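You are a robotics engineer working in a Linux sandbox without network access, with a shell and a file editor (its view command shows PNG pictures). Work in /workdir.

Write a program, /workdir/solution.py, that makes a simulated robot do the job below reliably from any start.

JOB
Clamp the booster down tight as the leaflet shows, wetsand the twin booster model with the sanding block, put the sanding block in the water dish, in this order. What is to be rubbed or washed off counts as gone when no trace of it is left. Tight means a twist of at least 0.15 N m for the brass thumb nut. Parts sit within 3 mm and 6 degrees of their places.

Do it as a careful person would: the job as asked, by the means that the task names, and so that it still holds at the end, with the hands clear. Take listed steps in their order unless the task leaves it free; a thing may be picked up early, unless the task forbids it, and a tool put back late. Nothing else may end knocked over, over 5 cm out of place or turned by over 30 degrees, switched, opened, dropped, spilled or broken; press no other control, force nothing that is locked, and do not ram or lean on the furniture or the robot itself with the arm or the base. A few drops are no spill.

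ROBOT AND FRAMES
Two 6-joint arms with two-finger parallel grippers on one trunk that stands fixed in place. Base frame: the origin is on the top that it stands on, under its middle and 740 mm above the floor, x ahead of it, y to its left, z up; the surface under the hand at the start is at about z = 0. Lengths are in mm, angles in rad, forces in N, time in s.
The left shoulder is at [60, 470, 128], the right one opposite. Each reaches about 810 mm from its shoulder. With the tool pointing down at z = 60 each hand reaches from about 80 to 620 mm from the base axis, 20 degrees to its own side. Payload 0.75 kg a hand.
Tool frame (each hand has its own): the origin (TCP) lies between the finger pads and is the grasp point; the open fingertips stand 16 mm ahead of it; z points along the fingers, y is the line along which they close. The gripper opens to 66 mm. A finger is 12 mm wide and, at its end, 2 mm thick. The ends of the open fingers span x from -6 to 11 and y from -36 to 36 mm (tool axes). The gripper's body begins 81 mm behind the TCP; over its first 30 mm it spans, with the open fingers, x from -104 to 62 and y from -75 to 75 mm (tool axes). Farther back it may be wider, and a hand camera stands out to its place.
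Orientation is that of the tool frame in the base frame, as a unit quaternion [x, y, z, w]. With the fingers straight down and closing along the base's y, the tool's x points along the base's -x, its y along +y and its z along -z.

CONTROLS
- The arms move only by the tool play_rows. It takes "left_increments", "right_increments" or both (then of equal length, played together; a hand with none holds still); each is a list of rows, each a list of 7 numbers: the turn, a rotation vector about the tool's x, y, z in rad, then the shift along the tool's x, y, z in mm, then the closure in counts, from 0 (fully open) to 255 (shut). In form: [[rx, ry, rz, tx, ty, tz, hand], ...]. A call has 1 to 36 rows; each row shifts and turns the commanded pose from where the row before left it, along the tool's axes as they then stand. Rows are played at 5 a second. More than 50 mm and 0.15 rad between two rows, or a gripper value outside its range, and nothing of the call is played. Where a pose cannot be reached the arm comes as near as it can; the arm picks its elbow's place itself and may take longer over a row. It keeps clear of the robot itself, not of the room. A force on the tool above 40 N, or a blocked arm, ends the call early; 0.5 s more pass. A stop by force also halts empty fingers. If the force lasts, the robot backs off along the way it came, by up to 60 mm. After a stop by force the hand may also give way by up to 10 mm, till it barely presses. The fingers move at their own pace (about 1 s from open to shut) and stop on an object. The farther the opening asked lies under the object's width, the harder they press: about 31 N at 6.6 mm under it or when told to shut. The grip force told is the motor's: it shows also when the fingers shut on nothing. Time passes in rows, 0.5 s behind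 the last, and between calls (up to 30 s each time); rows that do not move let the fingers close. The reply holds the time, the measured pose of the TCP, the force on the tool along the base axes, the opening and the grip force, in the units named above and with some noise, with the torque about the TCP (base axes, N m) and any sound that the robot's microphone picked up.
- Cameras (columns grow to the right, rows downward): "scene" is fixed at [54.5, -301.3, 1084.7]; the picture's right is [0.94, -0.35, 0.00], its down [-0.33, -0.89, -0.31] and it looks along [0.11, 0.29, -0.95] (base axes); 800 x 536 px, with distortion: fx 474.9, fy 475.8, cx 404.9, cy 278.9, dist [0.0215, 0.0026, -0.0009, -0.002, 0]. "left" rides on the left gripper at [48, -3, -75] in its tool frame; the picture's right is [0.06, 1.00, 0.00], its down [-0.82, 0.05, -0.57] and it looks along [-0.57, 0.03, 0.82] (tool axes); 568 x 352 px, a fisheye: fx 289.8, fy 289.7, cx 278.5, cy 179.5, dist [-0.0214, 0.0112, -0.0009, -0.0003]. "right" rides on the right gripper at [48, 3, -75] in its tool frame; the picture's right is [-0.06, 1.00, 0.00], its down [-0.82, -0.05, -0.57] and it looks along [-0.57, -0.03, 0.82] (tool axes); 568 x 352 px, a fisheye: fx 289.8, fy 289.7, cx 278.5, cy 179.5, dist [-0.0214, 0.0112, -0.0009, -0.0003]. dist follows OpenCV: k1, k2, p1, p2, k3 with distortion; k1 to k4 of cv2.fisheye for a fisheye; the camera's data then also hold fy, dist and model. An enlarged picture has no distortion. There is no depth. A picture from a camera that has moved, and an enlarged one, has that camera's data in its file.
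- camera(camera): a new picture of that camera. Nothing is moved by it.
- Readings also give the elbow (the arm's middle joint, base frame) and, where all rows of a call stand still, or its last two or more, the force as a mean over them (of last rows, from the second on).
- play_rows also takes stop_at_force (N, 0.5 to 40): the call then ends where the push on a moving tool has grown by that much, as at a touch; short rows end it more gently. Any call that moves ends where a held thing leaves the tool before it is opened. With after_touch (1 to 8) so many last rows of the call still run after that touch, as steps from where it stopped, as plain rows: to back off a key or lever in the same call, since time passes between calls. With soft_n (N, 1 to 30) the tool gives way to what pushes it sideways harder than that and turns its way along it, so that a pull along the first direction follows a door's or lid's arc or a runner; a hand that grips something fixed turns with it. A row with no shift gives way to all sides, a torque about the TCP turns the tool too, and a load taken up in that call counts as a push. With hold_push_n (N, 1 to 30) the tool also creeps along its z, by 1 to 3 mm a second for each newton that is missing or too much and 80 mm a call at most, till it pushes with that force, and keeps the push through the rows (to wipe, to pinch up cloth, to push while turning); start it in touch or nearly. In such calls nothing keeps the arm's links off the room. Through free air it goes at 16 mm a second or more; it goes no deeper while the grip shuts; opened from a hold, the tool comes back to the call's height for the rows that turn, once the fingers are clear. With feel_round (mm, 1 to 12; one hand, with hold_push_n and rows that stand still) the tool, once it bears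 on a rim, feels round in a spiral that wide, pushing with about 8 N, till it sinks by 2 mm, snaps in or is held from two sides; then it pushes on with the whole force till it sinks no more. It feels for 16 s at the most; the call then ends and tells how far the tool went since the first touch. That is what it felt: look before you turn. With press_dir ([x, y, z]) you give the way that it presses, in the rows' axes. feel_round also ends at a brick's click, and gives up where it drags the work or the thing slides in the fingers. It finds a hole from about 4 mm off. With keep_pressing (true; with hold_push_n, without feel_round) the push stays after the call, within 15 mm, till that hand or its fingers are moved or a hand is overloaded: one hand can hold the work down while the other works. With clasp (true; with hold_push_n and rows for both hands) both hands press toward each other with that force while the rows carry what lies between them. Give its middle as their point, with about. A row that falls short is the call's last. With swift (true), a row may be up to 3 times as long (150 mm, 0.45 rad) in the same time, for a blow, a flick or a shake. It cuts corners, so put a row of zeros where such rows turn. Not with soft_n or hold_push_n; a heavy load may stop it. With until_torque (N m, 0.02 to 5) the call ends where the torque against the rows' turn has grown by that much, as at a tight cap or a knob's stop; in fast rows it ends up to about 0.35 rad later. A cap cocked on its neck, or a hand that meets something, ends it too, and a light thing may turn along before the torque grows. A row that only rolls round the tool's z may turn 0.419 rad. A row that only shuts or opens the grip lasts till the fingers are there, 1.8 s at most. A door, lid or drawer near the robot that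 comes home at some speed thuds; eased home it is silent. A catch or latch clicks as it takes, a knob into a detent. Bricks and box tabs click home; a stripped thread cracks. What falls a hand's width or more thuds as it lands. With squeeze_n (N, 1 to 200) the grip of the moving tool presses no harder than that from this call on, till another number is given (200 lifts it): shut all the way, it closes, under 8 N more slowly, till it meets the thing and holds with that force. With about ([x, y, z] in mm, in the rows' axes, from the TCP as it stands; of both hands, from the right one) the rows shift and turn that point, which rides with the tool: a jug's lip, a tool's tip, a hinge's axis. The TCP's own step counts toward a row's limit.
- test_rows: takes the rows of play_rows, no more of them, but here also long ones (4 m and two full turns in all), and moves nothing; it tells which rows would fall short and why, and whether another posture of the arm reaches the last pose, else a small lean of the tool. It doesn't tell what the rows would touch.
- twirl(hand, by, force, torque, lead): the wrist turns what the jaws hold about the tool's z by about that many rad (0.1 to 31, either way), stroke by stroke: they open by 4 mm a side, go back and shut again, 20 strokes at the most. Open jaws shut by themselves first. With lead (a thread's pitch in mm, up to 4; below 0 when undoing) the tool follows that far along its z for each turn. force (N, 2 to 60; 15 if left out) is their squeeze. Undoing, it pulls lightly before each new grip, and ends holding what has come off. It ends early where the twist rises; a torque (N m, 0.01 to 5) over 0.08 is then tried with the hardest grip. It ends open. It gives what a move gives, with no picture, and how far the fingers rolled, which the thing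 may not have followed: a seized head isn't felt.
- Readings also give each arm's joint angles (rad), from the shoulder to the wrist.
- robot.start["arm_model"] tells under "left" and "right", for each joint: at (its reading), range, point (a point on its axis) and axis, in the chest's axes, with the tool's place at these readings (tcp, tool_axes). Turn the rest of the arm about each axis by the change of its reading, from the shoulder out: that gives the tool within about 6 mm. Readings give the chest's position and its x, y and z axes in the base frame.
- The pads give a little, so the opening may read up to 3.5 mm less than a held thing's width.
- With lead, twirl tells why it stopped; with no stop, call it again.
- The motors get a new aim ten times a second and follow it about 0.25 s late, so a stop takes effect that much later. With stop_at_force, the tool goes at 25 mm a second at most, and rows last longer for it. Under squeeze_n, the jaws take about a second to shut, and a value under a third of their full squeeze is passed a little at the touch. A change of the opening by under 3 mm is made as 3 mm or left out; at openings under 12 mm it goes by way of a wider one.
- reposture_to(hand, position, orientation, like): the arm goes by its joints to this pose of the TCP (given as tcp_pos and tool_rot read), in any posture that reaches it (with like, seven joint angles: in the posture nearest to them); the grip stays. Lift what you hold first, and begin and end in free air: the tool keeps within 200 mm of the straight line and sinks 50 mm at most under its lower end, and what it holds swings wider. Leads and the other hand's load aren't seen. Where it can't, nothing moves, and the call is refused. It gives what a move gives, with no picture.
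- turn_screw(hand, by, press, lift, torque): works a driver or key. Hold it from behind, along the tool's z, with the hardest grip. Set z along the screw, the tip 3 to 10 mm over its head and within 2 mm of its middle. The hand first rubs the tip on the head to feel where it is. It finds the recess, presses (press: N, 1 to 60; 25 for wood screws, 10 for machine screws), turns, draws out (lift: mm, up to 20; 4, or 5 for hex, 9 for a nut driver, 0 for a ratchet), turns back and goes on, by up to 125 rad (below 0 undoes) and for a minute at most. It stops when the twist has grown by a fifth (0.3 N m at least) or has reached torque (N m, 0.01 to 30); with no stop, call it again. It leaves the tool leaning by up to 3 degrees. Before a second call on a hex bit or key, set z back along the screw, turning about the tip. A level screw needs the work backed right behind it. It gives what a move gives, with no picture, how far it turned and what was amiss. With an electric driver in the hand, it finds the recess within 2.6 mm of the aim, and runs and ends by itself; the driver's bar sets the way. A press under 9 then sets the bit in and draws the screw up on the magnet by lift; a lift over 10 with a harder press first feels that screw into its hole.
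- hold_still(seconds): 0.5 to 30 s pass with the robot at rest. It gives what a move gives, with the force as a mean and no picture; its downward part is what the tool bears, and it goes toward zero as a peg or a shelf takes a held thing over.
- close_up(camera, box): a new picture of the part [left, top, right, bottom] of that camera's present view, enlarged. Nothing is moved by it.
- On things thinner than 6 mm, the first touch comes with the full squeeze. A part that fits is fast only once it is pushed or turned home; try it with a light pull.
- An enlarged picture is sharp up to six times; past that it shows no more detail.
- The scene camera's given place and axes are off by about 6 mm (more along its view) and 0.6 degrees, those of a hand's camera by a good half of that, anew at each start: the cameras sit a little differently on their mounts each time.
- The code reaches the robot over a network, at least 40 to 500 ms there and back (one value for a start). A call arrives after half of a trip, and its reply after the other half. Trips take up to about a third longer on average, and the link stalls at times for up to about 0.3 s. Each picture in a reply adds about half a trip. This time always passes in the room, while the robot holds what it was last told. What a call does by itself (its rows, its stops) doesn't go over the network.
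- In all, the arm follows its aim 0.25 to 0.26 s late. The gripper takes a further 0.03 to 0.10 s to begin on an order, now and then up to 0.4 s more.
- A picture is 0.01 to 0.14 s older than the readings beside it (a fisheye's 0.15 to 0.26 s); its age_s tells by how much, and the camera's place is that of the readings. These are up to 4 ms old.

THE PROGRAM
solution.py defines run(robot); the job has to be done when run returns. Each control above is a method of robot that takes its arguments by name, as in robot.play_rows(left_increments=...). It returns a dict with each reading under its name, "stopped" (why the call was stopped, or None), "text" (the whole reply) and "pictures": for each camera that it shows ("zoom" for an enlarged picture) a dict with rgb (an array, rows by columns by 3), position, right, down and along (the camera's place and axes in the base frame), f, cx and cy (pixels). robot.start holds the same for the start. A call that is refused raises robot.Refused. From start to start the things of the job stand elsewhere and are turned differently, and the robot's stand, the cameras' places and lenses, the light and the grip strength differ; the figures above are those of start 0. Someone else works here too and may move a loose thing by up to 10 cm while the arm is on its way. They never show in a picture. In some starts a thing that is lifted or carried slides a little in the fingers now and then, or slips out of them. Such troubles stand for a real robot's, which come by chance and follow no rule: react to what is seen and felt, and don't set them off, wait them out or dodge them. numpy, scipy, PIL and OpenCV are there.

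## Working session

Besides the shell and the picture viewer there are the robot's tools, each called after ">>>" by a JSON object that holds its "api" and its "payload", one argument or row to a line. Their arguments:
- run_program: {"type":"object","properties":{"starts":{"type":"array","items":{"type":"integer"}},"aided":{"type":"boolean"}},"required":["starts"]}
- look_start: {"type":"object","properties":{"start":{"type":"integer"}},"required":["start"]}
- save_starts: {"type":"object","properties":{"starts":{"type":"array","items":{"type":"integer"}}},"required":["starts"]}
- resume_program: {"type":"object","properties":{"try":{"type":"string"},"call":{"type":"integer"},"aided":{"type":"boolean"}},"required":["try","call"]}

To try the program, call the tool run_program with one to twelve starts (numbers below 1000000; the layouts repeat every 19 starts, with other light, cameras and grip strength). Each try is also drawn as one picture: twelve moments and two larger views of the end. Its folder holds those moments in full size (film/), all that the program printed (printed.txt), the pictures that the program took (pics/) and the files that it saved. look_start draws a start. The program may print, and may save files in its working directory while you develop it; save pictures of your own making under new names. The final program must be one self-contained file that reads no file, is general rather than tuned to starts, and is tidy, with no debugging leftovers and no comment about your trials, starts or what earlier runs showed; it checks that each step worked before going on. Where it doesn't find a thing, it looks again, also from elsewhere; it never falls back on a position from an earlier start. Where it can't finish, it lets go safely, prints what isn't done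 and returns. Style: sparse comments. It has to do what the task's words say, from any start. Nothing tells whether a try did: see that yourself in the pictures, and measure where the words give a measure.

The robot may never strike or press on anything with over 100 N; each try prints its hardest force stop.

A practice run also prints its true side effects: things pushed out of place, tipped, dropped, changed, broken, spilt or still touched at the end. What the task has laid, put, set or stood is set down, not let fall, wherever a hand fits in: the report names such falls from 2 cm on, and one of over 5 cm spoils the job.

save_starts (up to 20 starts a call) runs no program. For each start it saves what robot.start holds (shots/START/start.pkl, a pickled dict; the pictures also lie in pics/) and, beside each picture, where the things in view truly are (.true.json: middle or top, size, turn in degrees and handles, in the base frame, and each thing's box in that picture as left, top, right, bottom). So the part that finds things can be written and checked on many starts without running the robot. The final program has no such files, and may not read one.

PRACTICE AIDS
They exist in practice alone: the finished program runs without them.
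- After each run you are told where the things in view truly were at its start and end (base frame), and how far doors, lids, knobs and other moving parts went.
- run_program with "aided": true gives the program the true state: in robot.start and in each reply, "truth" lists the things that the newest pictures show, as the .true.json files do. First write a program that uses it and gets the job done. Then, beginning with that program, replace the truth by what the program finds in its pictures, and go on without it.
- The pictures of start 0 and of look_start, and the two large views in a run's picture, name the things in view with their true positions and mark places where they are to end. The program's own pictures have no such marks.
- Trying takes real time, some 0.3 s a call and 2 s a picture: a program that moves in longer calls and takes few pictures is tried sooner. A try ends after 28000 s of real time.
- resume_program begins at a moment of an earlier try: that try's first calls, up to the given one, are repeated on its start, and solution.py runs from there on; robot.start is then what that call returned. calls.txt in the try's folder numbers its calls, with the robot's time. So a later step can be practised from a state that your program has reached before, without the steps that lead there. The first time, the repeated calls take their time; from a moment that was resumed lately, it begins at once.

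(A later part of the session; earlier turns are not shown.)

```bash
cd /workdir && cat src/j_job.py
```

```text
# ---------------------------------------------------------------- the job

BAR_ENTRY = STUD_TIP - 12
SEATS = [("saddle", shift(x, 0, SADDLE_SEAT), PIN_TIP if x == 0 else STUD_TIP) for x in (0, -STUD_X, STUD_X)]
SEATS += [("booster", shift(z=BOOSTER_SEAT), 50.0)]
SEATS += [("bar", shift(x, 0, BAR_SEAT), BAR_ENTRY) for x in (-STUD_X, STUD_X)]
SEATS += [("nut", shift(x, 0, NUT_SEAT), STUD_TIP) for x in (-STUD_X, STUD_X)]
SEATED = {"saddle": (4.3, 4.3), "booster": (6, 7.5), "bar": (5, 7), "nut": (12.5, 13)}
ROLL = 2.4
TIGHT = 0.195
ROLLS_OUT = 0.17  # it takes at least this twist to roll the nut out of the pads
TWIST_PER_RAD = 0.1


def present_twist(nut):
    """The nut's last three twists, each carried on to its present turn, as a mean."""
    turned, twists = np.array([(0, 0)] * 3 + nut.twists)[-3:].T
    return np.mean(twists + TWIST_PER_RAD * np.minimum(nut.turned - turned, 0.6))


class Job(Handler):
    def sight(self, hand, seat):
        """Finds the plate and the load in one picture."""
        plate = self.world.plate
        hand.load.T = hand.T @ hand.hold
        around = apply(plate.T @ shift(*seat[:2, 3]), list(itertools.product((-75, 75), (-60, 60), (PLATE_TOP,))))
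        view = hand.look(np.vstack([around, hand.load.outline()]))
        self.check_hold(hand, view)
        self.observe(hand, plate, view)

    def over(self, hand, seat, height):
        """The tool pose that holds the load over its seat, its underside that high on the plate."""
        return self.world.plate.T @ shift(z=height - seat[2, 3]) @ seat @ inv(hand.hold)

    def line_up(self, hand, seat, entry):
        """Brings the load just over the place where it enters. If it slips from here on, it may fall into its seat."""
        if hand.load.kind == "booster":
            self.travel(hand, self.over(hand, seat, STUD_TIP + 12))
            hand.load.seat = seat
            self.check_hold(hand)
            hand.settle(self.over(hand, seat, STUD_TIP + 4), 0.8)
            if not hand.go_on(self.over(hand, seat, entry + 6), 5, stop_at_force=10):
                raise Mishap("the booster does not pass the studs")
        else:
            self.travel(hand, self.over(hand, seat, entry + 14))
            hand.load.seat = seat
            self.sight(hand, seat)
            hand.move(self.over(hand, seat, entry + 6), 5)
            self.sight(hand, seat)
        hand.settle(self.over(hand, seat, entry + 3), 0.5)

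    def press_home(self, hand, seat):
        """Presses the load down and, unless it is the brittle booster, feels for the way in if it stays high."""
        home, down, kind = self.world.plate.T @ seat, -self.world.plate.T[:3, 2], hand.load.kind
        force, feeling = (3, {}) if kind == "booster" else (5, {"feel_round": 4})
        for number, options in enumerate(({}, {}, feeling, {}, feeling)):
            hand.press(force, 0 if options else self.height_over(hand, home), down, **options)
            dbg('pressed', offset(hand.T @ hand.hold, home) * [1, 1, 1, 57, 57, 57])  #dbg
            if self.height_over(hand, home) < SEATED[kind][number > 1]:
                return
        raise Mishap(f"the {kind} does not go down to its seat")

    def look_at_seat(self, hand, thing, turns=(0,)):
        """The fit of the thing on or over its seat, and whether it is in its place."""
        plate = self.world.plate
        thing.T = plate.T @ thing.seat
        view = hand.look(thing.outline(6 if len(turns) == 1 else 30))
        view.blockers = self.blockers(view, thing) + [(plate.shape, plate.T, 0.5)]
        starts = [thing.T @ shift(x, y, z) for x, y in ((0, 0), (2, 0), (-2, 0), (0, 2), (0, -2)) for z in (0, 6)]
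        fit = best_fit(view, thing.shape, starts, belief((2, 2, 3), 1), thing.T)
        if len(turns) > 1 and fit.score < 0.6:
            starts = [thing.T @ shift(z=z) @ turn(EZ, a * DEG) for a in turns for z in (0, 7, 14)]
            askew = best_fit(view, thing.shape, sweep(view, thing.shape, starts, 5) or [thing.T], belief(3, 6))
            fit = askew if askew.score > fit.score else fit
        miss = offset(inv(plate.T) @ fit.T, thing.seat)
        dbg_fit(view, thing, fit, 'seat', miss * [1, 1, 1, 57, 57, 57])  #dbg
        if thing.kind == "nut":
            return fit, norm(miss[:2]) < 5 and fit.score > 0.35
        down = miss[2] < SEATED[thing.kind][1] + 1.5 and norm(miss[3:]) < 6 * DEG
        return fit, norm(miss[:2]) < 5 and down and fit.score > 0.45

    def inspect(self, thing, hand=None):
        """The best of several looks at the thing on its seat, from other sides till one shows it in its place."""
        looks = [self.look_at_seat(hand, thing)] if hand else []
        point = (self.world.plate.T @ thing.seat)[:3, 3]
        hand = hand or self.hands[int(point[1] < 0)]
        for goal in self.viewpoints(hand, point, 3):
            if looks and looks[-1][1]:
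                break
            self.travel(self.use(hand), goal)
            with contextlib.suppress(Mishap):
                self.observe(hand, self.world.plate)
            looks.append(self.look_at_seat(hand, thing, range(-90, 90, 5)))
        return max(looks, key=lambda look: look[0].score + look[1])

    def sits(self, thing, hand=None):
        """Whether the thing is in its place. If it is not, it counts as loose."""
        fit, good = self.inspect(thing, hand)
        if not good:
            thing.seat, thing.T = None, fit.T
            if fit.score < 0.55:
                raise Mishap(f"the {thing.kind} is not in its place")
        return good

    def regrip(self, hand, nut, rolled):
        """Opens, rolls the wrist back, and shuts again on the nut's axis with the fingertips clear of the bar."""
        hand.open(50)
        hand.resync()
        hand.move(moved(hand.T, 9 * EZ), 4)
        hand.roll(rolled - hand.rolled)
        nut.doubt = 5.0
        with contextlib.suppress(Mishap):
            self.observe(hand, nut)
        up = self.world.plate.T[:3, 2]
        hand.settle(pose(nut.centre + 14 * up, rot(np.cross(up, hand.T[:3, 2])) @ hand.T[:3, :3]), 0.8)
        hand.shut()
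        hand.gripped_at = hand.T
        dbg('regrip', (inv(hand.T) @ nut.T)[:3, 3], 'over seat', (inv(self.world.plate.T @ nut.seat) @ nut.T)[:3, 3], hand.force)  #dbg

    def stroke_nut(self, hand, nut, angle, **options):
        """Rolls the wrist by up to that angle, after taking a new grip if it is near its end."""
        way = np.sign(angle)
        if way * hand.rolled > ROLL - 0.3:
            self.regrip(hand, nut, -way * ROLL)
        if abs(hand.gap - hand.grasp.width) > 3:
            raise Mishap("the nut is not between the fingers")
        if nut.turned < 4 and way > 0:
            options.update(hand.pressing(2, -EZ))
        before = hand.rolled
        done = hand.roll(way * min(abs(angle), ROLL - way * before), **options)
        nut.turned += hand.rolled - before
        dbg('nut', round(nut.turned, 1), 'at', hand.T[:3, 3], 'f', hand.force, 'twist %.2f' % hand.twist(), hand.gap)  #dbg
        return done

    def unscrew(self, hand, nut):
        while nut.turned > -2 and self.stroke_nut(hand, nut, -2 * ROLL):
            pass

    def tighten(self, hand, nut):
        """Turns the nut down in ever smaller steps; backs it off if it jams early, and grips anew if it rolls out."""
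        idle, last = [0.04], nut.turned + 64
        self.regrip(hand, nut, -ROLL)
        for _ in range(70):
            snug = max((twist for _, twist in nut.twists[-3:]), default=0) > 0.085
            step = 0.3 if snug else np.clip(34 - nut.turned, 1, 2 * ROLL)
            stopped = not self.stroke_nut(hand, nut, step, until_torque=0.3) and "torque" in (hand.reply["stopped"] or "")
            if nut.turned > 27:
                twist, rolled_out = hand.twist() - np.median(idle), norm(offset(hand.T, hand.gripped_at)[:2]) > 3.5
                nut.twists.append((nut.turned, max(twist, ROLLS_OUT) if rolled_out else twist))
                dbg('twist', round(present_twist(nut), 3), 'rolls out' * int(rolled_out))  #dbg
                nut.tight = stopped or present_twist(nut) > TIGHT
                if nut.tight:
                    return
                if rolled_out:
                    self.regrip(hand, nut, -ROLL)
            elif stopped or hand.twist() > TIGHT + 0.08:
                self.unscrew(hand, nut)
            else:
                idle.append(hand.twist())
            if nut.turned > last:
                break
        raise Mishap("the nut does not get tight")

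    def bring(self, kind, seat, entry):
        """Puts the nearest loose thing of the kind on the seat, and gives it and the hand that still grips it."""
        loose = [thing for thing in self.world.all(kind) if thing.seat is None]
        thing = min(loose, key=lambda thing: norm(thing.centre - self.world.plate.centre))
        seats = [seat, seat @ HALF_TURN]
        hand, i = self.fetch(thing, [[self.world.plate.T @ s] for s in seats], STUD_TIP + 14 - seat[2, 3])
        self.line_up(hand, seats[i], entry)
        self.press_home(hand, seats[i])
        return thing, hand

    def grip_again(self, nut):
        nut.T, nut.doubt = self.world.plate.T @ shift(z=3) @ nut.seat, 8.0
        ways = self.holds(nut, [nut.T], 20, straight=True)
        hand, grasp = min(ways, key=ways.get, default=(None, None))
        if not hand or not self.grip(hand, nut, grasp):
            raise Mishap("no hand reaches the nut on its stud")
        return hand

    def take_off(self, nut):
        hand = self.grip_again(nut)
        self.regrip(hand, nut, ROLL)
        self.unscrew(hand, nut)
        self.regrip(hand, nut, 0)
        nut.seat, nut.turned, nut.twists, nut.tight = None, 0.0, [], False
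        hand.hold = inv(hand.grasp.T)
        self.lift(hand, nut)
        self.put_aside(hand)

    def on_seat(self, kind, seat):
        """What an earlier step or attempt has brought to that place."""
        return next((t for t in self.world.all(kind) if t.seat is not None and norm(offset(t.seat, seat)[:2]) < 1), None)

    def fit(self, kind, seat, entry):
        thing = self.on_seat(kind, seat)
        if thing and self.sits(thing):
            return
        for _ in range(3):
            thing, hand = self.bring(kind, seat, entry)
            self.release(hand, 45)
            if self.sits(thing, hand):
                return
        raise Mishap(f"the {kind} does not stay in its place")

    def fasten(self, kind, seat, entry):
        """Screws a nut tight. If the bar under it has turned along, both come off again."""
        nut, hand = self.on_seat(kind, seat), None
        if not self.on_seat("bar", seat):
            if nut:
                self.take_off(nut)
            self.fit("bar", shift(seat[0, 3], 0, BAR_SEAT), BAR_ENTRY)
            nut = None
        if not (nut and nut.tight):
            if nut and (nut.turned > 4 or self.sits(nut)):
                hand = self.grip_again(nut)
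            else:
                nut, hand = self.bring(kind, seat, entry)
                nut.T, hand.load = hand.T @ hand.hold, None
            self.tighten(hand, nut)
            self.release(hand, 45)
            self.world.plate.doubt = 10.0
            self.observe(hand, self.world.plate)
        bar = self.on_seat("bar", seat)
        fit, good = self.inspect(bar, hand)
        if not good and fit.score > 0.55 and abs(wrap(heading(inv(self.world.plate.T) @ fit.T), np.pi)) > 5 * DEG:
            bar.seat, bar.T = None, fit.T
            raise Mishap("the bar has turned along with the nut")
```

```bash
cd /workdir && cat src/k_sanding.py src/z_main.py
```

```text
# ---------------------------------------------------------------- wet sanding

ZONES = [(y, ends) for y in (TUBE_Y, -TUBE_Y) for ends in ((-40, -8), (22, 44))]
LIGHT_PUSH = 3.7
RUBBING = 3600.0  # push times way for each zone, in N mm


def grain(view, booster):
    """The fine pattern on top of both tubes, unrolled at 3 px a mm, without their seams and the edges of shadows."""
    strips, seen = unrolled(view, tube_tops(booster, np.arange(-65 * 3, 73 * 3) / 3, np.arange(-30, 31) / 3 / TUBE_R))
    for strip, mask in zip(strips, seen):
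        coarse = cv2.GaussianBlur(strip, (0, 0), 4.5)
        shadows = np.hypot(*np.gradient(coarse - np.median(coarse, axis=1, keepdims=True))) > 0.012
        strip[:] = cv2.GaussianBlur(strip, (0, 0), 0.9) - coarse
        strip -= cv2.blur(strip, (36, 1))
        seams = strip[9:-9].mean(0)
        strip[:] = (strip - seams) * mask * ~ndimage.binary_dilation(shadows | (np.abs(seams) > 0.02), iterations=6)
    return strips.astype(np.float32)


def traces(before, after):
    """For five stretches of each tube, the share of its first specks that is still there."""
    found, full = np.zeros((2, 2, 5))
    for tube, k in np.ndindex(full.shape):
        first, second = before[:, tube, 9:-9, 12 + 78 * k:90 + 78 * k]
        match = cv2.matchTemplate(after[:, tube, :, 78 * k:102 + 78 * k].mean(0), (first + second) / 2, cv2.TM_CCORR)
        found[tube, k], full[tube, k] = match.max(), (first * second).sum()
    dbg('specks', full.round(2).tolist())  #dbg
    return found / np.maximum(full, 0.4 * np.abs(full).mean() + 1e-6)


class Sander(Job):
    def __init__(self, robot):
        super().__init__(robot)
        self.specks, self.due, self.rounds = None, dict.fromkeys(ZONES, RUBBING), 0
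        self.vantage, self.facing, self.touch_height = None, np.eye(4), 4.0

    def square_view(self, booster):
        """The hand that can look most squarely down on the tubes, and its pose for that."""
        tops = tube_tops(booster.T, np.linspace(-62, 70, 5), [0]).reshape(-1, 3)

        def squareness(way):
            lens = way[0].lens_at(way[1])
            return (unit(lens.T[:3, 3] - tops)[:, 2] * lens.inside(lens.pixels(tops), 25) * ~lens.hidden(tops)).min()

        spots = [pose(booster.centre * [1, 1, 0], rot(EZ * bearing * DEG)) @ pose((-back, 0, height), DOWN)
                 for bearing, back, height in itertools.product(range(0, 360, 15), range(-10, 200, 30), (150, 190))]
        ways = [(hand, T) for hand in self.hands for T in spots if hand.joints(T, 15, 0.2) is not None]
        return next(way for way in sorted(ways, key=squareness)[::-1] if self.world.clearance(way[1], FULL_OPENING) > 15)

    def photograph(self):
        """Two pictures of the tubes' grain, each time from the same place."""
        booster = self.world.all("booster")[0]
        for hand in self.hands:
            hand.open(FULL_OPENING)
        hand, goal = self.vantage = self.vantage or self.square_view(booster)
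        self.travel(self.use(hand), goal)
        fit = self.find(hand.look(booster.outline(4)), booster)
        if fit.score < 0.35:
            raise Mishap("the booster is not where it was seen")
        views = [hand.look(tube_tops(fit.T, (-68, 76), (-1, 1)).reshape(-1, 3)) for _ in range(2)]
        dbg_snap(views, booster.T, fit.T); dbg('photo', hand.side)  #dbg
        return np.array([grain(view, fit.T) for view in views])

    def on_tube(self, x, y, height=0.0):
        """The block's pose on a tube, a little to the outside to clear the struts between them."""
        return self.world.all("booster")[0].T @ shift(x, y + 2 * np.sign(y), 2 * TUBE_R + height)

    def take_block(self):
        block = self.world.all("block")[0]
        for hand in self.hands:
            if hand.load is block:
                self.check_hold(hand)
                if hand.slid < 6:
                    return hand
                self.put_aside(hand)
        facings, poses = [np.eye(4), HALF_TURN], [self.on_tube(x, y) for y, ends in ZONES for x in ends]
        poses.append(pose(self.world.all("dish")[0].T[:3, 3] + 45 * EZ, poses[0][:3, :3]))
        hand, i = self.fetch(block, [[T @ facing for T in poses] for facing in facings], 30)
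        self.facing = facings[i]
        return hand

    def in_dish(self, hand):
        """The block's pose on the dish's floor that suits the wrist best."""
        floor = self.world.all("dish")[0].T @ shift(z=DISH_FLOOR)
        poses = [floor @ turn(EZ, a * DEG) for a in range(0, 360, 10)]
        joints = [hand.joints(moved(T @ inv(hand.hold), 70 * EZ), 7, 0.2) for T in poses]
        ways = [(abs(q[5] - hand.q[5]), T) for q, T in zip(joints, poses) if q is not None]
        if not ways:
            raise Mishap(f"the {hand.side} arm does not reach the dish")
        return min(ways, key=lambda item: item[0])[1]

    def over_dish(self, hand):
        dish = self.world.all("dish")[0]
        self.travel(self.use(hand), moved(self.in_dish(hand) @ inv(hand.hold), 70 * EZ))
        view = hand.look(np.vstack([dish.outline(dish.doubt), apply(hand.T @ hand.hold, hand.load.shape.points)]))
        self.check_hold(hand, view)
        self.observe(hand, dish, view)
        goal = self.in_dish(hand)
        hand.move(moved(goal @ inv(hand.hold), 40 * EZ), 10)
        return goal

    def dip(self, hand):
        goal = self.over_dish(hand) @ inv(hand.hold)
        hand.move(moved(goal, 3 * EZ), 8)
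        self.robot.hold_still(seconds=1)
        hand.move(moved(goal, 45 * EZ), 8)

    def rub(self, hand, zone):
        """Short strokes, their height steered by how much more the tool bears than on the same stroke in free air."""
        (y, ends), push, due = zone, LIGHT_PUSH, self.due[zone]

        def tool(x, aside=0.0, height=0.0):
            return self.on_tube(x, y + aside, height) @ self.facing @ inv(hand.hold)

        self.travel(hand, tool(np.mean(ends), height=45))
        self.sight(hand, np.eye(4))
        if hand.slid > 10:
            raise Mishap("the block has slid in the fingers")
        inward = unit((hand.chain.shoulder - hand.T[:3, 3]) * [1, 1, 0]) @ self.on_tube(0, 0)[:3, :3]
        # The slant keeps shoulder and elbow sliding, so that their friction is the same on each stroke.
        track = np.linspace(*(ends if inward[0] > 0 else ends[::-1]), 6), np.linspace(-4, 4, 6) * inward[1]
        poses = [tool(*spot) for spot in zip(*track)]
        # Pushed away from the shoulder, the block tends to dig in.
        strokes, pushes, gains = (poses, poses[::-1]), (push, push - 1), (0.4, 0.2)
        clear = (self.touch_height + 5) * EZ
        hand.move(moved(poses[0], clear + 2 * EZ), 7)
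        leads, idle, bears = np.tile(clear + EZ, (2, 1)), np.zeros(2), np.zeros(2)
        for number in range(100):
            way = number % 2
            order = [way, 1 - way, way] if due - self.due[zone] > 500 and bears.max() < push + 2 else [way]
            force = hand.stroke([(strokes[k], leads[k]) for k in order])[2]
            miss = offset(strokes[way][-1], hand.T)[:3]
            if number < 6:
                leads[way] += 0.7 * (miss + clear)
                idle[way] = force if number < 4 else (force + idle[way]) / 2
                continue
            bears[way] = force - idle[way]
            leads[way, :2] = np.clip(leads[way, :2] + 0.4 * miss[:2], -12, 12)
            if bears.max() < 1:
                leads[:, 2] -= 0.6
            else:
                leads[way, 2] += np.clip(gains[way] * (bears[way] - pushes[way]), -1, 3)
                self.due[zone] -= np.clip(bears[order], 0, push).sum() * np.ptp(ends)
            dbg('rub', number, len(order), 'bears %.1f' % bears[way], 'miss', miss, 'lead', leads[way], round(self.due[zone]))  #dbg
            if miss[2] > 8 or self.due[zone] <= 0:
                break
        hand.move(moved(hand.T, 25 * EZ), 8, free=False)
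        if self.due[zone] > 0:
            self.touch_height = 4.0
            raise Mishap("the block does not bear on the tube")
        self.touch_height = max(-miss[2], 0)

    def sand(self):
        """Too much rubbing wears through the primer, so only stretches with specks left get a little more."""
        if self.specks is None:
            self.specks = self.photograph()
        while self.rounds < 3:
            for zone in ZONES:
                if self.due[zone] > 0:
                    hand = self.take_block()
                    self.dip(hand)
                    self.rub(hand, zone)
                    checkpoint(self, 'zone')  #dbg
            self.leave_block()
            left = traces(self.specks, self.photograph())
            dbg('traces', (100 * left).round().tolist())  #dbg
            specked = left[:, [[0, 1, 2], [2, 3, 4]]].max(-1).ravel() > 0.45
            if not specked.any():
                return
            self.due, self.rounds = dict(zip(ZONES, specked * RUBBING / 4)), self.rounds + 1
        print("Not done: specks may be left on the booster")

    def block_in_dish(self):
        block, dish = self.world.all("block")[0], self.world.all("dish")[0]
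        return norm((block.centre - dish.centre)[:2]) < 28

    def leave_block(self):
        if any(hand.load for hand in self.hands) or not self.block_in_dish():
            hand = self.take_block()
            block, goal = hand.load, self.over_dish(hand)
            hand.move(moved(goal @ inv(hand.hold), 6 * EZ), 6)
            hand.press(2, 10)
            dbg('in dish, above by', self.height_over(hand, goal))  #dbg
            self.release(hand, 60)
            self.observe(hand, block)
        if not self.block_in_dish():
            raise Mishap("the block is not in the dish")


# ---------------------------------------------------------------- the whole job

def attempt(job, name, step):
    """Does the step. After a mishap it frees the hands, looks again and tries again."""
    for number in range(10):
        try:
            if number:
                job.free_hands()
            if not job.calibrated:
                job.get_bearings()
            if number or job.world.missing():
                job.survey(afresh=number in (3, 5, 7, 9), close=number in (3, 4, 7))
                if not number: checkpoint(job, 'survey')  #dbg
            step()
            return True
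        except Exception as trouble:
            print(f"{name}: {trouble}")
            dbg_trouble(name, trouble)  #dbg
    return False


def run(robot):
    robot = Counted(robot)  #dbg
    job = Sander(robot) if not RESUME else restore(robot, Sander)  #dbg
    #final job = Sander(robot)
    steps = [(f"fitting a {kind}", functools.partial(job.fasten if kind == "nut" else job.fit, kind, seat, entry))
             for kind, seat, entry in SEATS]
    steps += [("sanding", job.sand), ("putting the block in the dish", job.leave_block)]
    for number, (name, step) in enumerate(steps):
        if number < getattr(job, 'done', 0): continue  #dbg
        if not attempt(job, name, step):
            print("Not done:", "; ".join(name for name, _ in steps[number:]))
            break
        job.done = number + 1; checkpoint(job, name)  #dbg
    for hand in job.hands:
            job.free_hands()
            job.park(hand, 0)
    dbg_end()  #dbg
```

```bash
cd /workdir && cp solution.py /tmp/final_054.py && rm -rf /tmp/src_054 && cp -r src /tmp/src_054 && grep -n "dbg\|checkpoint\|open(" solution.py | grep -v "\.open(\|def open" | head
```

```text
(no output)
```

>>> {"api": "run_program", "payload": {
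  "starts": [436,437,438,439,440,441,442,443,444,445,446,447]
}}

```text
start 436: the program ran to its end; ended at 2137 s after 1059 calls; force stops 0; side effects: none; picture: runs/055_start436/film.png
truly, at the start (base frame, mm): cradle plate middle [310.0, -50.0, 52.0], turned -90.0 degrees; twin booster model middle [425.0, 200.0, 24.0], turned -90.0 degrees; blue saddle middle [303.0, 336.0, 19.0], turned -168.0 degrees; blue saddle middle [265.0, 174.0, 19.0], turned -89.0 degrees; blue saddle middle [265.0, 224.0, 19.0], turned -90.0 degrees; orange clamp bar middle [265.0, 274.0, 19.0], turned -90.0 degrees; orange clamp bar middle [171.0, 283.0, 15.0], turned 128.0 degrees; brass thumb nut middle [344.0, -229.0, 16.0], turned 115.0 degrees; brass thumb nut middle [487.0, -332.0, 16.0], turned -100.0 degrees; sanding block middle [269.0, -378.0, 20.0], turned 72.0 degrees; wet dish top [82.0, -163.0, 5.0], turned 21.0 degrees; sanding board middle [360.0, -50.0, 4.0], turned -90.0 degrees; water dish middle [82.0, -163.0, 16.0], turned 21.0 degrees; cradle leaflet middle [643.0, 1.0, 133.0], turned -90.0 degrees; folded blue t-shirt middle [387.0, 540.0, 31.0], turned -89.0 degrees; folded blue t-shirt middle [397.0, 544.0, 10.0], turned -91.0 degrees
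truly, at the end (base frame, mm): cradle plate middle [310.0, -51.0, 52.0], turned -90.0 degrees; twin booster model middle [310.0, -49.0, 53.0], turned 90.0 degrees; blue saddle middle [310.0, 43.0, 34.0], turned 90.0 degrees; blue saddle middle [310.0, -51.0, 34.0], turned -90.0 degrees; blue saddle middle [311.0, -145.0, 34.0], turned 90.0 degrees; orange clamp bar middle [310.0, -144.0, 70.0], turned -90.0 degrees; orange clamp bar middle [310.0, 43.0, 70.0], turned 90.0 degrees; brass thumb nut middle [310.0, -145.0, 88.0], turned 103.0 degrees; brass thumb nut middle [310.0, 43.0, 88.0], turned -73.0 degrees; sanding block middle [83.0, -164.0, 17.0], turned 118.0 degrees; wet dish top [82.0, -163.0, 5.0], turned 21.0 degrees; folded blue t-shirt middle [387.0, 540.0, 31.0], turned -89.0 degrees; folded blue t-shirt middle [397.0, 544.0, 10.0], turned -91.0 degrees; water dish middle [82.0, -163.0, 16.0], turned 21.0 degrees

start 437: the program ran to its end; ended at 2343 s after 1062 calls; force stops 0; side effects: none; picture: runs/055_start437/film.png
truly, at the start (base frame, mm): cradle plate middle [321.0, -135.0, 52.0], turned 0.0 degrees; twin booster model middle [428.0, 178.0, 24.0], turned -90.0 degrees; blue saddle middle [311.0, 134.0, 19.0], turned -153.0 degrees; blue saddle middle [101.0, 61.0, 11.0], turned -155.0 degrees; blue saddle middle [78.0, 324.0, 11.0], turned 179.0 degrees; orange clamp bar middle [63.0, 177.0, 11.0], turned -20.0 degrees; orange clamp bar middle [255.0, 324.0, 15.0], turned 60.0 degrees; brass thumb nut middle [460.0, -252.0, 16.0], turned -102.0 degrees; brass thumb nut middle [448.0, -316.0, 16.0], turned 110.0 degrees; sanding block middle [307.0, -284.0, 20.0], turned 13.0 degrees; wet dish top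 [277.0, -382.0, 13.0], turned -90.0 degrees; sanding board middle [362.0, -72.0, 4.0], turned -90.0 degrees; water dish middle [277.0, -382.0, 24.0], turned -90.0 degrees; cradle leaflet middle [635.0, -50.0, 133.0], turned -90.0 degrees
truly, at the end (base frame, mm): cradle plate middle [321.0, -134.0, 52.0], turned 0.0 degrees; twin booster model middle [322.0, -134.0, 53.0], turned 0.0 degrees; blue saddle middle [321.0, -134.0, 34.0], turned 0.0 degrees; blue saddle middle [227.0, -134.0, 34.0], turned -180.0 degrees; blue saddle middle [415.0, -134.0, 34.0], turned 0.0 degrees; orange clamp bar middle [227.0, -135.0, 70.0], turned 0.0 degrees; orange clamp bar middle [415.0, -135.0, 70.0], turned -180.0 degrees; brass thumb nut middle [227.0, -135.0, 88.0], turned 161.0 degrees; brass thumb nut middle [415.0, -134.0, 88.0], turned 57.0 degrees; sanding block middle [277.0, -382.0, 25.0], turned -31.0 degrees; wet dish top [277.0, -382.0, 13.0], turned -90.0 degrees; water dish middle [277.0, -382.0, 24.0], turned -90.0 degrees; folded blue t-shirt middle [387.0, 540.0, 31.0], turned -89.0 degrees; folded blue t-shirt middle [397.0, 544.0, 10.0], turned -91.0 degrees; sanding board middle [362.0, -72.0, 4.0], turned -90.0 degrees

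start 438: the program ran to its end; ended at 1956 s after 964 calls; force stops 0; side effects: none; picture: runs/055_start438/film.png
truly, at the start (base frame, mm): cradle plate middle [275.0, -152.0, 51.0], turned 1.0 degrees; twin booster model middle [425.0, 200.0, 24.0], turned -90.0 degrees; blue saddle middle [242.0, 98.0, 19.0], turned -46.0 degrees; blue saddle middle [265.0, 174.0, 19.0], turned -89.0 degrees; blue saddle middle [272.0, 239.0, 19.0], turned -153.0 degrees; orange clamp bar middle [155.0, 215.0, 11.0], turned -32.0 degrees; orange clamp bar middle [243.0, 351.0, 15.0], turned 36.0 degrees; brass thumb nut middle [487.0, 4.0, 16.0], turned -114.0 degrees; brass thumb nut middle [425.0, -386.0, 16.0], turned -151.0 degrees; sanding block middle [120.0, -261.0, 12.0], turned 139.0 degrees; wet dish top [260.0, -376.0, 13.0], turned -22.0 degrees; sanding board middle [360.0, -50.0, 4.0], turned -90.0 degrees; water dish middle [260.0, -376.0, 24.0], turned -22.0 degrees; cradle leaflet middle [635.0, -50.0, 133.0], turned -90.0 degrees; folded blue t-shirt middle [387.0, 540.0, 31.0], turned -89.0 degrees
truly, at the end (base frame, mm): cradle plate middle [272.0, -152.0, 51.0], turned 0.0 degrees; twin booster model middle [272.0, -151.0, 52.0], turned 1.0 degrees; blue saddle middle [272.0, -151.0, 33.0], turned -179.0 degrees; blue saddle middle [178.0, -152.0, 32.0], turned -179.0 degrees; blue saddle middle [366.0, -150.0, 34.0], turned -179.0 degrees; orange clamp bar middle [178.0, -153.0, 67.0], turned 2.0 degrees; orange clamp bar middle [366.0, -151.0, 70.0], turned 1.0 degrees; brass thumb nut middle [178.0, -153.0, 86.0], turned -38.0 degrees; brass thumb nut middle [366.0, -151.0, 88.0], turned 155.0 degrees; sanding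 block middle [259.0, -376.0, 25.0], turned -20.0 degrees; wet dish top [260.0, -376.0, 13.0], turned -22.0 degrees; water dish middle [260.0, -376.0, 24.0], turned -22.0 degrees; folded blue t-shirt middle [387.0, 540.0, 31.0], turned -89.0 degrees; folded blue t-shirt middle [397.0, 545.0, 10.0], turned -91.0 degrees
fitting a nut: the nut is not where it was seen

start 439: the program ran to its end; ended at 3653 s after 1804 calls; force stops 0; side effects: none; picture: runs/055_start439/film.png
truly, at the start (base frame, mm): cradle plate middle [260.0, 0.0, 52.0], turned -90.0 degrees; twin booster model middle [375.0, 250.0, 24.0], turned -90.0 degrees; blue saddle middle [135.0, 103.0, 16.0], turned 141.0 degrees; blue saddle middle [71.0, -88.0, 11.0], turned -15.0 degrees; blue saddle middle [137.0, 244.0, 16.0], turned -33.0 degrees; orange clamp bar middle [71.0, 233.0, 11.0], turned 0.0 degrees; orange clamp bar middle [233.0, 419.0, 7.0], turned 81.0 degrees; brass thumb nut middle [407.0, 19.0, 16.0], turned -140.0 degrees; brass thumb nut middle [357.0, -373.0, 16.0], turned 31.0 degrees; sanding block middle [126.0, -190.0, 16.0], turned 165.0 degrees; wet dish top [196.0, -303.0, 13.0], turned -177.0 degrees; sanding board middle [310.0, 0.0, 4.0], turned -90.0 degrees; cradle leaflet middle [586.0, -104.0, 133.0], turned -90.0 degrees; water dish middle [196.0, -303.0, 24.0], turned -177.0 degrees; folded blue t-shirt middle [337.0, 590.0, 31.0], turned -89.0 degrees; folded blue t-shirt middle [347.0, 594.0, 10.0], turned -91.0 degrees
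truly, at the end (base frame, mm): cradle plate middle [260.0, 0.0, 52.0], turned -90.0 degrees; twin booster model middle [260.0, -2.0, 53.0], turned 90.0 degrees; blue saddle middle [260.0, -1.0, 35.0], turned 90.0 degrees; blue saddle middle [261.0, -94.0, 35.0], turned 90.0 degrees; blue saddle middle [260.0, 94.0, 35.0], turned -90.0 degrees; orange clamp bar middle [260.0, -94.0, 70.0], turned -90.0 degrees; orange clamp bar middle [253.0, 153.0, 19.0], turned 89.0 degrees; brass thumb nut middle [407.0, 19.0, 16.0], turned -140.0 degrees; brass thumb nut middle [357.0, -373.0, 16.0], turned 31.0 degrees; sanding block middle [126.0, -190.0, 16.0], turned 165.0 degrees; wet dish top [196.0, -303.0, 13.0], turned -177.0 degrees; folded blue t-shirt middle [337.0, 590.0, 31.0], turned -89.0 degrees; folded blue t-shirt middle [347.0, 594.0, 10.0], turned -91.0 degrees; water dish middle [196.0, -303.0, 24.0], turned -177.0 degrees
fitting a saddle: the right arm cannot go straight there
fitting a bar: the left arm did not get there (stopped in row 4 (left hand): the held thing left the tool; the commanded pose is now the measured one)
fitting a bar: the bar is not where it was seen
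fitting a bar: no hand can bring the bar to its place
fitting a bar: no hand can bring the bar to its place
fitting a bar: no hand can bring the bar to its place
fitting a bar: no hand can bring the bar to its place
fitting a bar: no hand can bring the bar to its place
fitting a bar: no hand can bring the bar to its place
fitting a bar: no hand can bring the bar to its place
fitting a bar: no hand can bring the bar to its place
Not done: fitting a bar; fitting a nut; fitting a nut; sanding; putting the block in the dish

start 440: the program ran to its end; ended at 2078 s after 1000 calls; force stops 0; side effects: none; picture: runs/055_start440/film.png
truly, at the start (base frame, mm): cradle plate middle [313.0, -120.0, 52.0], turned -172.0 degrees; twin booster model middle [425.0, 100.0, 24.0], turned -90.0 degrees; blue saddle middle [321.0, 40.0, 19.0], turned -99.0 degrees; blue saddle middle [265.0, 74.0, 19.0], turned -89.0 degrees; blue saddle middle [113.0, 125.0, 11.0], turned 101.0 degrees; orange clamp bar middle [265.0, 174.0, 19.0], turned -90.0 degrees; orange clamp bar middle [265.0, 224.0, 19.0], turned -91.0 degrees; brass thumb nut middle [508.0, -148.0, 16.0], turned 119.0 degrees; brass thumb nut middle [474.0, -474.0, 16.0], turned -113.0 degrees; sanding block middle [182.0, -282.0, 17.0], turned 65.0 degrees; wet dish top [284.0, -408.0, 13.0], turned -135.0 degrees; sanding board middle [360.0, -150.0, 4.0], turned -90.0 degrees; water dish middle [284.0, -408.0, 24.0], turned -135.0 degrees; cradle leaflet middle [635.0, -150.0, 133.0], turned -90.0 degrees; folded blue t-shirt middle [387.0, 440.0, 31.0], turned -89.0 degrees
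truly, at the end (base frame, mm): cradle plate middle [313.0, -119.0, 52.0], turned -172.0 degrees; twin booster model middle [312.0, -119.0, 53.0], turned 8.0 degrees; blue saddle middle [313.0, -119.0, 34.0], turned -172.0 degrees; blue saddle middle [220.0, -133.0, 34.0], turned -172.0 degrees; blue saddle middle [406.0, -105.0, 34.0], turned 8.0 degrees; orange clamp bar middle [220.0, -134.0, 70.0], turned -173.0 degrees; orange clamp bar middle [406.0, -106.0, 70.0], turned -172.0 degrees; brass thumb nut middle [220.0, -133.0, 88.0], turned 6.0 degrees; brass thumb nut middle [406.0, -106.0, 88.0], turned -164.0 degrees; sanding block middle [283.0, -407.0, 25.0], turned -30.0 degrees; wet dish top [284.0, -408.0, 13.0], turned -135.0 degrees; water dish middle [284.0, -408.0, 24.0], turned -135.0 degrees; folded blue t-shirt middle [387.0, 440.0, 31.0], turned -89.0 degrees; folded blue t-shirt middle [397.0, 445.0, 10.0], turned -91.0 degrees; sanding board middle [360.0, -150.0, 4.0], turned -90.0 degrees
fitting a saddle: the saddle is not where it was seen
fitting a nut: the right arm did not get there (stopped in row 2 (right hand): the held thing left the tool; the commanded pose is now the measured one)

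start 441: the program ran to its end; ended at 1954 s after 959 calls; force stops 0; side effects: none; picture: runs/055_start441/film.png
truly, at the start (base frame, mm): cradle plate middle [250.0, -13.0, 52.0], turned -157.0 degrees; twin booster model middle [375.0, 250.0, 24.0], turned -90.0 degrees; blue saddle middle [61.0, 147.0, 11.0], turned 140.0 degrees; blue saddle middle [252.0, 161.0, 19.0], turned 83.0 degrees; blue saddle middle [215.0, 274.0, 19.0], turned -90.0 degrees; orange clamp bar middle [244.0, 327.0, 19.0], turned -113.0 degrees; orange clamp bar middle [195.0, 383.0, 19.0], turned 82.0 degrees; brass thumb nut middle [429.0, -70.0, 16.0], turned 28.0 degrees; brass thumb nut middle [418.0, -313.0, 16.0], turned 33.0 degrees; sanding block middle [137.0, -207.0, 17.0], turned -73.0 degrees; wet dish top [211.0, -312.0, 13.0], turned -15.0 degrees; water dish middle [211.0, -312.0, 24.0], turned -15.0 degrees; folded blue t-shirt middle [337.0, 590.0, 31.0], turned -89.0 degrees; folded blue t-shirt middle [347.0, 594.0, 10.0], turned -91.0 degrees; sanding board middle [310.0, 0.0, 4.0], turned -90.0 degrees; cradle leaflet middle [589.0, -9.0, 133.0], turned -90.0 degrees
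truly, at the end (base frame, mm): cradle plate middle [250.0, -14.0, 52.0], turned -157.0 degrees; twin booster model middle [251.0, -14.0, 53.0], turned 23.0 degrees; blue saddle middle [164.0, -51.0, 34.0], turned -157.0 degrees; blue saddle middle [250.0, -15.0, 34.0], turned 23.0 degrees; blue saddle middle [337.0, 22.0, 34.0], turned 23.0 degrees; orange clamp bar middle [164.0, -51.0, 70.0], turned -157.0 degrees; orange clamp bar middle [337.0, 21.0, 70.0], turned 22.0 degrees; brass thumb nut middle [164.0, -51.0, 88.0], turned -69.0 degrees; brass thumb nut middle [337.0, 22.0, 88.0], turned 1.0 degrees; sanding block middle [208.0, -312.0, 25.0], turned -170.0 degrees; wet dish top [211.0, -312.0, 13.0], turned -15.0 degrees; folded blue t-shirt middle [337.0, 590.0, 31.0], turned -89.0 degrees; folded blue t-shirt middle [347.0, 594.0, 10.0], turned -91.0 degrees; water dish middle [211.0, -312.0, 24.0], turned -15.0 degrees
fitting a nut: the right arm did not get there (stopped in row 4 (right hand): the held thing left the tool; the commanded pose is now the measured one)

start 442: the program ran to its end; ended at 1833 s after 910 calls; force stops 0; side effects: none; picture: runs/055_start442/film.png
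truly, at the start (base frame, mm): cradle plate middle [294.0, -62.0, 52.0], turned -90.0 degrees; twin booster model middle [411.0, 187.0, 24.0], turned -90.0 degrees; blue saddle middle [218.0, 162.0, 19.0], turned 87.0 degrees; blue saddle middle [190.0, 53.0, 19.0], turned 48.0 degrees; blue saddle middle [267.0, 256.0, 19.0], turned -129.0 degrees; orange clamp bar middle [168.0, 248.0, 15.0], turned 97.0 degrees; orange clamp bar middle [64.0, 246.0, 11.0], turned 75.0 degrees; brass thumb nut middle [423.0, -181.0, 16.0], turned -106.0 degrees; brass thumb nut middle [406.0, -423.0, 16.0], turned -50.0 degrees; sanding block middle [236.0, -361.0, 20.0], turned -17.0 degrees; wet dish top [125.0, -276.0, 5.0], turned -29.0 degrees; sanding board middle [344.0, -63.0, 4.0], turned -90.0 degrees; cradle leaflet middle [635.0, -97.0, 133.0], turned -93.0 degrees; water dish middle [125.0, -276.0, 16.0], turned -29.0 degrees; folded blue t-shirt middle [387.0, 540.0, 31.0], turned -89.0 degrees; folded blue t-shirt middle [397.0, 544.0, 10.0], turned -91.0 degrees
truly, at the end (base frame, mm): cradle plate middle [294.0, -63.0, 52.0], turned -90.0 degrees; twin booster model middle [294.0, -63.0, 53.0], turned 90.0 degrees; blue saddle middle [293.0, -157.0, 34.0], turned -90.0 degrees; blue saddle middle [294.0, -63.0, 34.0], turned 90.0 degrees; blue saddle middle [295.0, 31.0, 34.0], turned 90.0 degrees; orange clamp bar middle [293.0, -156.0, 70.0], turned -90.0 degrees; orange clamp bar middle [295.0, 31.0, 70.0], turned 89.0 degrees; brass thumb nut middle [293.0, -157.0, 88.0], turned -121.0 degrees; brass thumb nut middle [295.0, 31.0, 88.0], turned -10.0 degrees; sanding block middle [125.0, -277.0, 17.0], turned -79.0 degrees; wet dish top [125.0, -276.0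, 5.0], turned -29.0 degrees; folded blue t-shirt middle [387.0, 540.0, 31.0], turned -89.0 degrees; folded blue t-shirt middle [397.0, 544.0, 10.0], turned -91.0 degrees; water dish middle [125.0, -276.0, 16.0], turned -29.0 degrees
fitting a saddle: the saddle is not where it was seen

start 443: the program ran to its end; ended at 1748 s after 875 calls; force stops 0; side effects: none; picture: runs/055_start443/film.png
truly, at the start (base frame, mm): cradle plate middle [281.0, -225.0, 51.0], turned -171.0 degrees; twin booster model middle [425.0, 100.0, 24.0], turned -90.0 degrees; blue saddle middle [316.0, 83.0, 19.0], turned 131.0 degrees; blue saddle middle [117.0, -54.0, 11.0], turned 175.0 degrees; blue saddle middle [142.0, 180.0, 11.0], turned 151.0 degrees; orange clamp bar middle [288.0, 207.0, 19.0], turned -143.0 degrees; orange clamp bar middle [180.0, 245.0, 15.0], turned -89.0 degrees; brass thumb nut middle [469.0, -208.0, 16.0], turned 69.0 degrees; brass thumb nut middle [487.0, -438.0, 16.0], turned -52.0 degrees; sanding block middle [70.0, -287.0, 12.0], turned 52.0 degrees; wet dish top [275.0, -460.0, 13.0], turned -90.0 degrees; sanding board middle [360.0, -150.0, 4.0], turned -90.0 degrees; cradle leaflet middle [637.0, -169.0, 133.0], turned -88.0 degrees; water dish middle [275.0, -460.0, 24.0], turned -90.0 degrees
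truly, at the end (base frame, mm): cradle plate middle [280.0, -226.0, 51.0], turned -170.0 degrees; twin booster model middle [279.0, -226.0, 52.0], turned 10.0 degrees; blue saddle middle [187.0, -242.0, 32.0], turned -170.0 degrees; blue saddle middle [280.0, -226.0, 33.0], turned 10.0 degrees; blue saddle middle [372.0, -210.0, 34.0], turned 10.0 degrees; orange clamp bar middle [187.0, -242.0, 68.0], turned -170.0 degrees; orange clamp bar middle [372.0, -209.0, 70.0], turned -170.0 degrees; brass thumb nut middle [187.0, -243.0, 86.0], turned -23.0 degrees; brass thumb nut middle [372.0, -210.0, 88.0], turned -111.0 degrees; sanding block middle [273.0, -459.0, 25.0], turned -30.0 degrees; wet dish top [275.0, -460.0, 13.0], turned -90.0 degrees; water dish middle [275.0, -460.0, 24.0], turned -90.0 degrees; folded blue t-shirt middle [387.0, 440.0, 31.0], turned -89.0 degrees; folded blue t-shirt middle [397.0, 445.0, 10.0], turned -91.0 degrees; sanding board middle [360.0, -150.0, 4.0], turned -90.0 degrees

start 444: the program ran to its end; ended at 1887 s after 845 calls; force stops 0; side effects: none; picture: runs/055_start444/film.png
truly, at the start (base frame, mm): cradle plate middle [310.0, -150.0, 52.0], turned -90.0 degrees; twin booster model middle [425.0, 100.0, 24.0], turned -90.0 degrees; blue saddle middle [330.0, 40.0, 19.0], turned 39.0 degrees; blue saddle middle [197.0, -47.0, 18.0], turned -118.0 degrees; blue saddle middle [208.0, 87.0, 19.0], turned 53.0 degrees; orange clamp bar middle [209.0, 158.0, 15.0], turned 116.0 degrees; orange clamp bar middle [232.0, 243.0, 15.0], turned -33.0 degrees; brass thumb nut middle [507.0, -119.0, 16.0], turned -86.0 degrees; brass thumb nut middle [363.0, -455.0, 16.0], turned -4.0 degrees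; sanding block middle [311.0, -380.0, 20.0], turned -129.0 degrees; wet dish top [159.0, -295.0, 9.0], turned -95.0 degrees; sanding board middle [360.0, -150.0, 4.0], turned -90.0 degrees; water dish middle [158.0, -295.0, 20.0], turned -95.0 degrees; cradle leaflet middle [641.0, -199.0, 133.0], turned -90.0 degrees; folded blue t-shirt middle [387.0, 440.0, 31.0], turned -89.0 degrees; folded blue t-shirt middle [397.0, 445.0, 10.0], turned -91.0 degrees
truly, at the end (base frame, mm): cradle plate middle [309.0, -151.0, 52.0], turned -90.0 degrees; twin booster model middle [309.0, -152.0, 53.0], turned 90.0 degrees; blue saddle middle [309.0, -245.0, 34.0], turned 90.0 degrees; blue saddle middle [309.0, -151.0, 34.0], turned -90.0 degrees; blue saddle middle [309.0, -57.0, 34.0], turned 90.0 degrees; orange clamp bar middle [309.0, -244.0, 70.0], turned -90.0 degrees; orange clamp bar middle [309.0, -57.0, 70.0], turned -90.0 degrees; brass thumb nut middle [309.0, -245.0, 88.0], turned -109.0 degrees; brass thumb nut middle [310.0, -57.0, 88.0], turned 27.0 degrees; sanding block middle [157.0, -296.0, 21.0], turned -68.0 degrees; wet dish top [157.0, -295.0, 9.0], turned -95.0 degrees; folded blue t-shirt middle [387.0, 440.0, 31.0], turned -89.0 degrees; folded blue t-shirt middle [397.0, 445.0, 10.0], turned -91.0 degrees; water dish middle [156.0, -295.0, 20.0], turned -95.0 degrees; sanding board middle [360.0, -150.0, 4.0], turned -90.0 degrees; blue club t-shirt middle [468.0, 840.0, 2.0], its own corners (two of the hem, then the upper outer ends) [[236.0, 1007.0, 2.0], [236.0, 674.0, 2.0], [583.0, 588.0, 3.0], [583.0, 1093.0, 3.0]], the middle of its top edge [671.0, 840.0, 2.0], 100% lying open

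start 445: the program ran to its end; ended at 1816 s after 885 calls; force stops 0; side effects: none; picture: runs/055_start445/film.png
truly, at the start (base frame, mm): cradle plate middle [316.0, -88.0, 52.0], turned 21.0 degrees; twin booster model middle [425.0, 200.0, 24.0], turned -90.0 degrees; blue saddle middle [127.0, 55.0, 11.0], turned 105.0 degrees; blue saddle middle [311.0, 86.0, 19.0], turned -180.0 degrees; blue saddle middle [194.0, 218.0, 18.0], turned -101.0 degrees; orange clamp bar middle [293.0, 362.0, 15.0], turned 138.0 degrees; orange clamp bar middle [105.0, 277.0, 11.0], turned 180.0 degrees; brass thumb nut middle [444.0, -257.0, 16.0], turned -14.0 degrees; brass thumb nut middle [420.0, -419.0, 16.0], turned 67.0 degrees; sanding block middle [217.0, -253.0, 20.0], turned -107.0 degrees; wet dish top [308.0, -370.0, 13.0], turned -13.0 degrees; sanding board middle [360.0, -50.0, 4.0], turned -90.0 degrees; water dish middle [308.0, -370.0, 24.0], turned -13.0 degrees; cradle leaflet middle [635.0, -50.0, 133.0], turned -90.0 degrees
truly, at the end (base frame, mm): cradle plate middle [316.0, -88.0, 52.0], turned 21.0 degrees; twin booster model middle [316.0, -88.0, 53.0], turned -159.0 degrees; blue saddle middle [228.0, -122.0, 34.0], turned -159.0 degrees; blue saddle middle [316.0, -88.0, 34.0], turned -159.0 degrees; blue saddle middle [404.0, -54.0, 34.0], turned 21.0 degrees; orange clamp bar middle [403.0, -54.0, 70.0], turned 21.0 degrees; orange clamp bar middle [229.0, -123.0, 70.0], turned -159.0 degrees; brass thumb nut middle [228.0, -122.0, 88.0], turned -86.0 degrees; brass thumb nut middle [403.0, -54.0, 88.0], turned 33.0 degrees; sanding block middle [305.0, -370.0, 25.0], turned 162.0 degrees; wet dish top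 [308.0, -370.0, 13.0], turned -13.0 degrees; folded blue t-shirt middle [387.0, 540.0, 31.0], turned -89.0 degrees; water dish middle [308.0, -370.0, 24.0], turned -13.0 degrees; folded blue t-shirt middle [397.0, 544.0, 10.0], turned -91.0 degrees

start 446: the program ran to its end; ended at 2297 s after 1209 calls; force stops 0; side effects: none; picture: runs/055_start446/film.png
truly, at the start (base frame, mm): cradle plate middle [317.0, -89.0, 52.0], turned 151.0 degrees; twin booster model middle [425.0, 200.0, 24.0], turned -90.0 degrees; blue saddle middle [119.0, 130.0, 11.0], turned -24.0 degrees; blue saddle middle [315.0, 175.0, 19.0], turned 101.0 degrees; blue saddle middle [289.0, 341.0, 19.0], turned 93.0 degrees; orange clamp bar middle [185.0, 218.0, 15.0], turned 160.0 degrees; orange clamp bar middle [199.0, 323.0, 15.0], turned 37.0 degrees; brass thumb nut middle [440.0, -264.0, 16.0], turned -71.0 degrees; brass thumb nut middle [373.0, -365.0, 16.0], turned -24.0 degrees; sanding block middle [137.0, -261.0, 12.0], turned 23.0 degrees; wet dish top [254.0, -364.0, 13.0], turned -76.0 degrees; sanding board middle [360.0, -50.0, 4.0], turned -90.0 degrees; cradle leaflet middle [635.0, -69.0, 133.0], turned -89.0 degrees; water dish middle [254.0, -364.0, 24.0], turned -76.0 degrees; folded blue t-shirt middle [387.0, 540.0, 31.0], turned -89.0 degrees
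truly, at the end (base frame, mm): cradle plate middle [318.0, -88.0, 52.0], turned 150.0 degrees; twin booster model middle [318.0, -88.0, 53.0], turned 150.0 degrees; blue saddle middle [399.0, -134.0, 34.0], turned -30.0 degrees; blue saddle middle [318.0, -88.0, 34.0], turned -30.0 degrees; blue saddle middle [236.0, -41.0, 34.0], turned 150.0 degrees; orange clamp bar middle [399.0, -135.0, 70.0], turned -30.0 degrees; orange clamp bar middle [236.0, -41.0, 70.0], turned -31.0 degrees; brass thumb nut middle [399.0, -134.0, 88.0], turned 173.0 degrees; brass thumb nut middle [236.0, -41.0, 88.0], turned 45.0 degrees; sanding block middle [255.0, -363.0, 25.0], turned 119.0 degrees; wet dish top [254.0, -363.0, 13.0], turned -76.0 degrees; folded blue t-shirt middle [387.0, 540.0, 31.0], turned -89.0 degrees; water dish middle [254.0, -363.0, 24.0], turned -76.0 degrees; folded blue t-shirt middle [397.0, 545.0, 10.0], turned -91.0 degrees
fitting a booster: the booster is not where it was seen
fitting a bar: the left arm did not get there (stopped in row 2 (left hand): the held thing left the tool; the commanded pose is now the measured one)
fitting a nut: the right arm did not get there (stopped in row 4 (right hand): the held thing left the tool; the commanded pose is now the measured one)
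fitting a nut: the left arm did not get there (stopped in row 7 (left hand): the held thing left the tool; the commanded pose is now the measured one)

start 447: the program ran to its end; ended at 1945 s after 815 calls; force stops 0; side effects: none; picture: runs/055_start447/film.png
truly, at the start (base frame, mm): cradle plate middle [271.0, -73.0, 52.0], turned 27.0 degrees; twin booster model middle [420.0, 210.0, 24.0], turned -91.0 degrees; blue saddle middle [296.0, 121.0, 19.0], turned -68.0 degrees; blue saddle middle [311.0, 186.0, 19.0], turned -110.0 degrees; blue saddle middle [168.0, 198.0, 11.0], turned -157.0 degrees; orange clamp bar middle [177.0, 338.0, 15.0], turned -81.0 degrees; orange clamp bar middle [61.0, 241.0, 11.0], turned -65.0 degrees; brass thumb nut middle [458.0, -167.0, 16.0], turned 132.0 degrees; brass thumb nut middle [349.0, -391.0, 16.0], turned -13.0 degrees; sanding block middle [274.0, -231.0, 20.0], turned -30.0 degrees; wet dish top [260.0, -347.0, 13.0], turned -91.0 degrees; sanding board middle [350.0, -39.0, 4.0], turned -91.0 degrees; cradle leaflet middle [642.0, -39.0, 133.0], turned -89.0 degrees; water dish middle [260.0, -347.0, 24.0], turned -91.0 degrees
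truly, at the end (base frame, mm): cradle plate middle [270.0, -72.0, 52.0], turned 27.0 degrees; twin booster model middle [271.0, -72.0, 53.0], turned 27.0 degrees; blue saddle middle [271.0, -73.0, 34.0], turned -153.0 degrees; blue saddle middle [187.0, -115.0, 34.0], turned 27.0 degrees; blue saddle middle [354.0, -30.0, 34.0], turned -153.0 degrees; orange clamp bar middle [354.0, -29.0, 70.0], turned -152.0 degrees; orange clamp bar middle [187.0, -115.0, 70.0], turned 27.0 degrees; brass thumb nut middle [187.0, -115.0, 88.0], turned 56.0 degrees; brass thumb nut middle [354.0, -29.0, 88.0], turned -32.0 degrees; sanding block middle [259.0, -346.0, 25.0], turned 179.0 degrees; wet dish top [260.0, -347.0, 13.0], turned -91.0 degrees; folded blue t-shirt middle [387.0, 540.0, 31.0], turned -89.0 degrees; water dish middle [260.0, -347.0, 24.0], turned -91.0 degrees; folded blue t-shirt middle [397.0, 545.0, 10.0], turned -91.0 degrees
```

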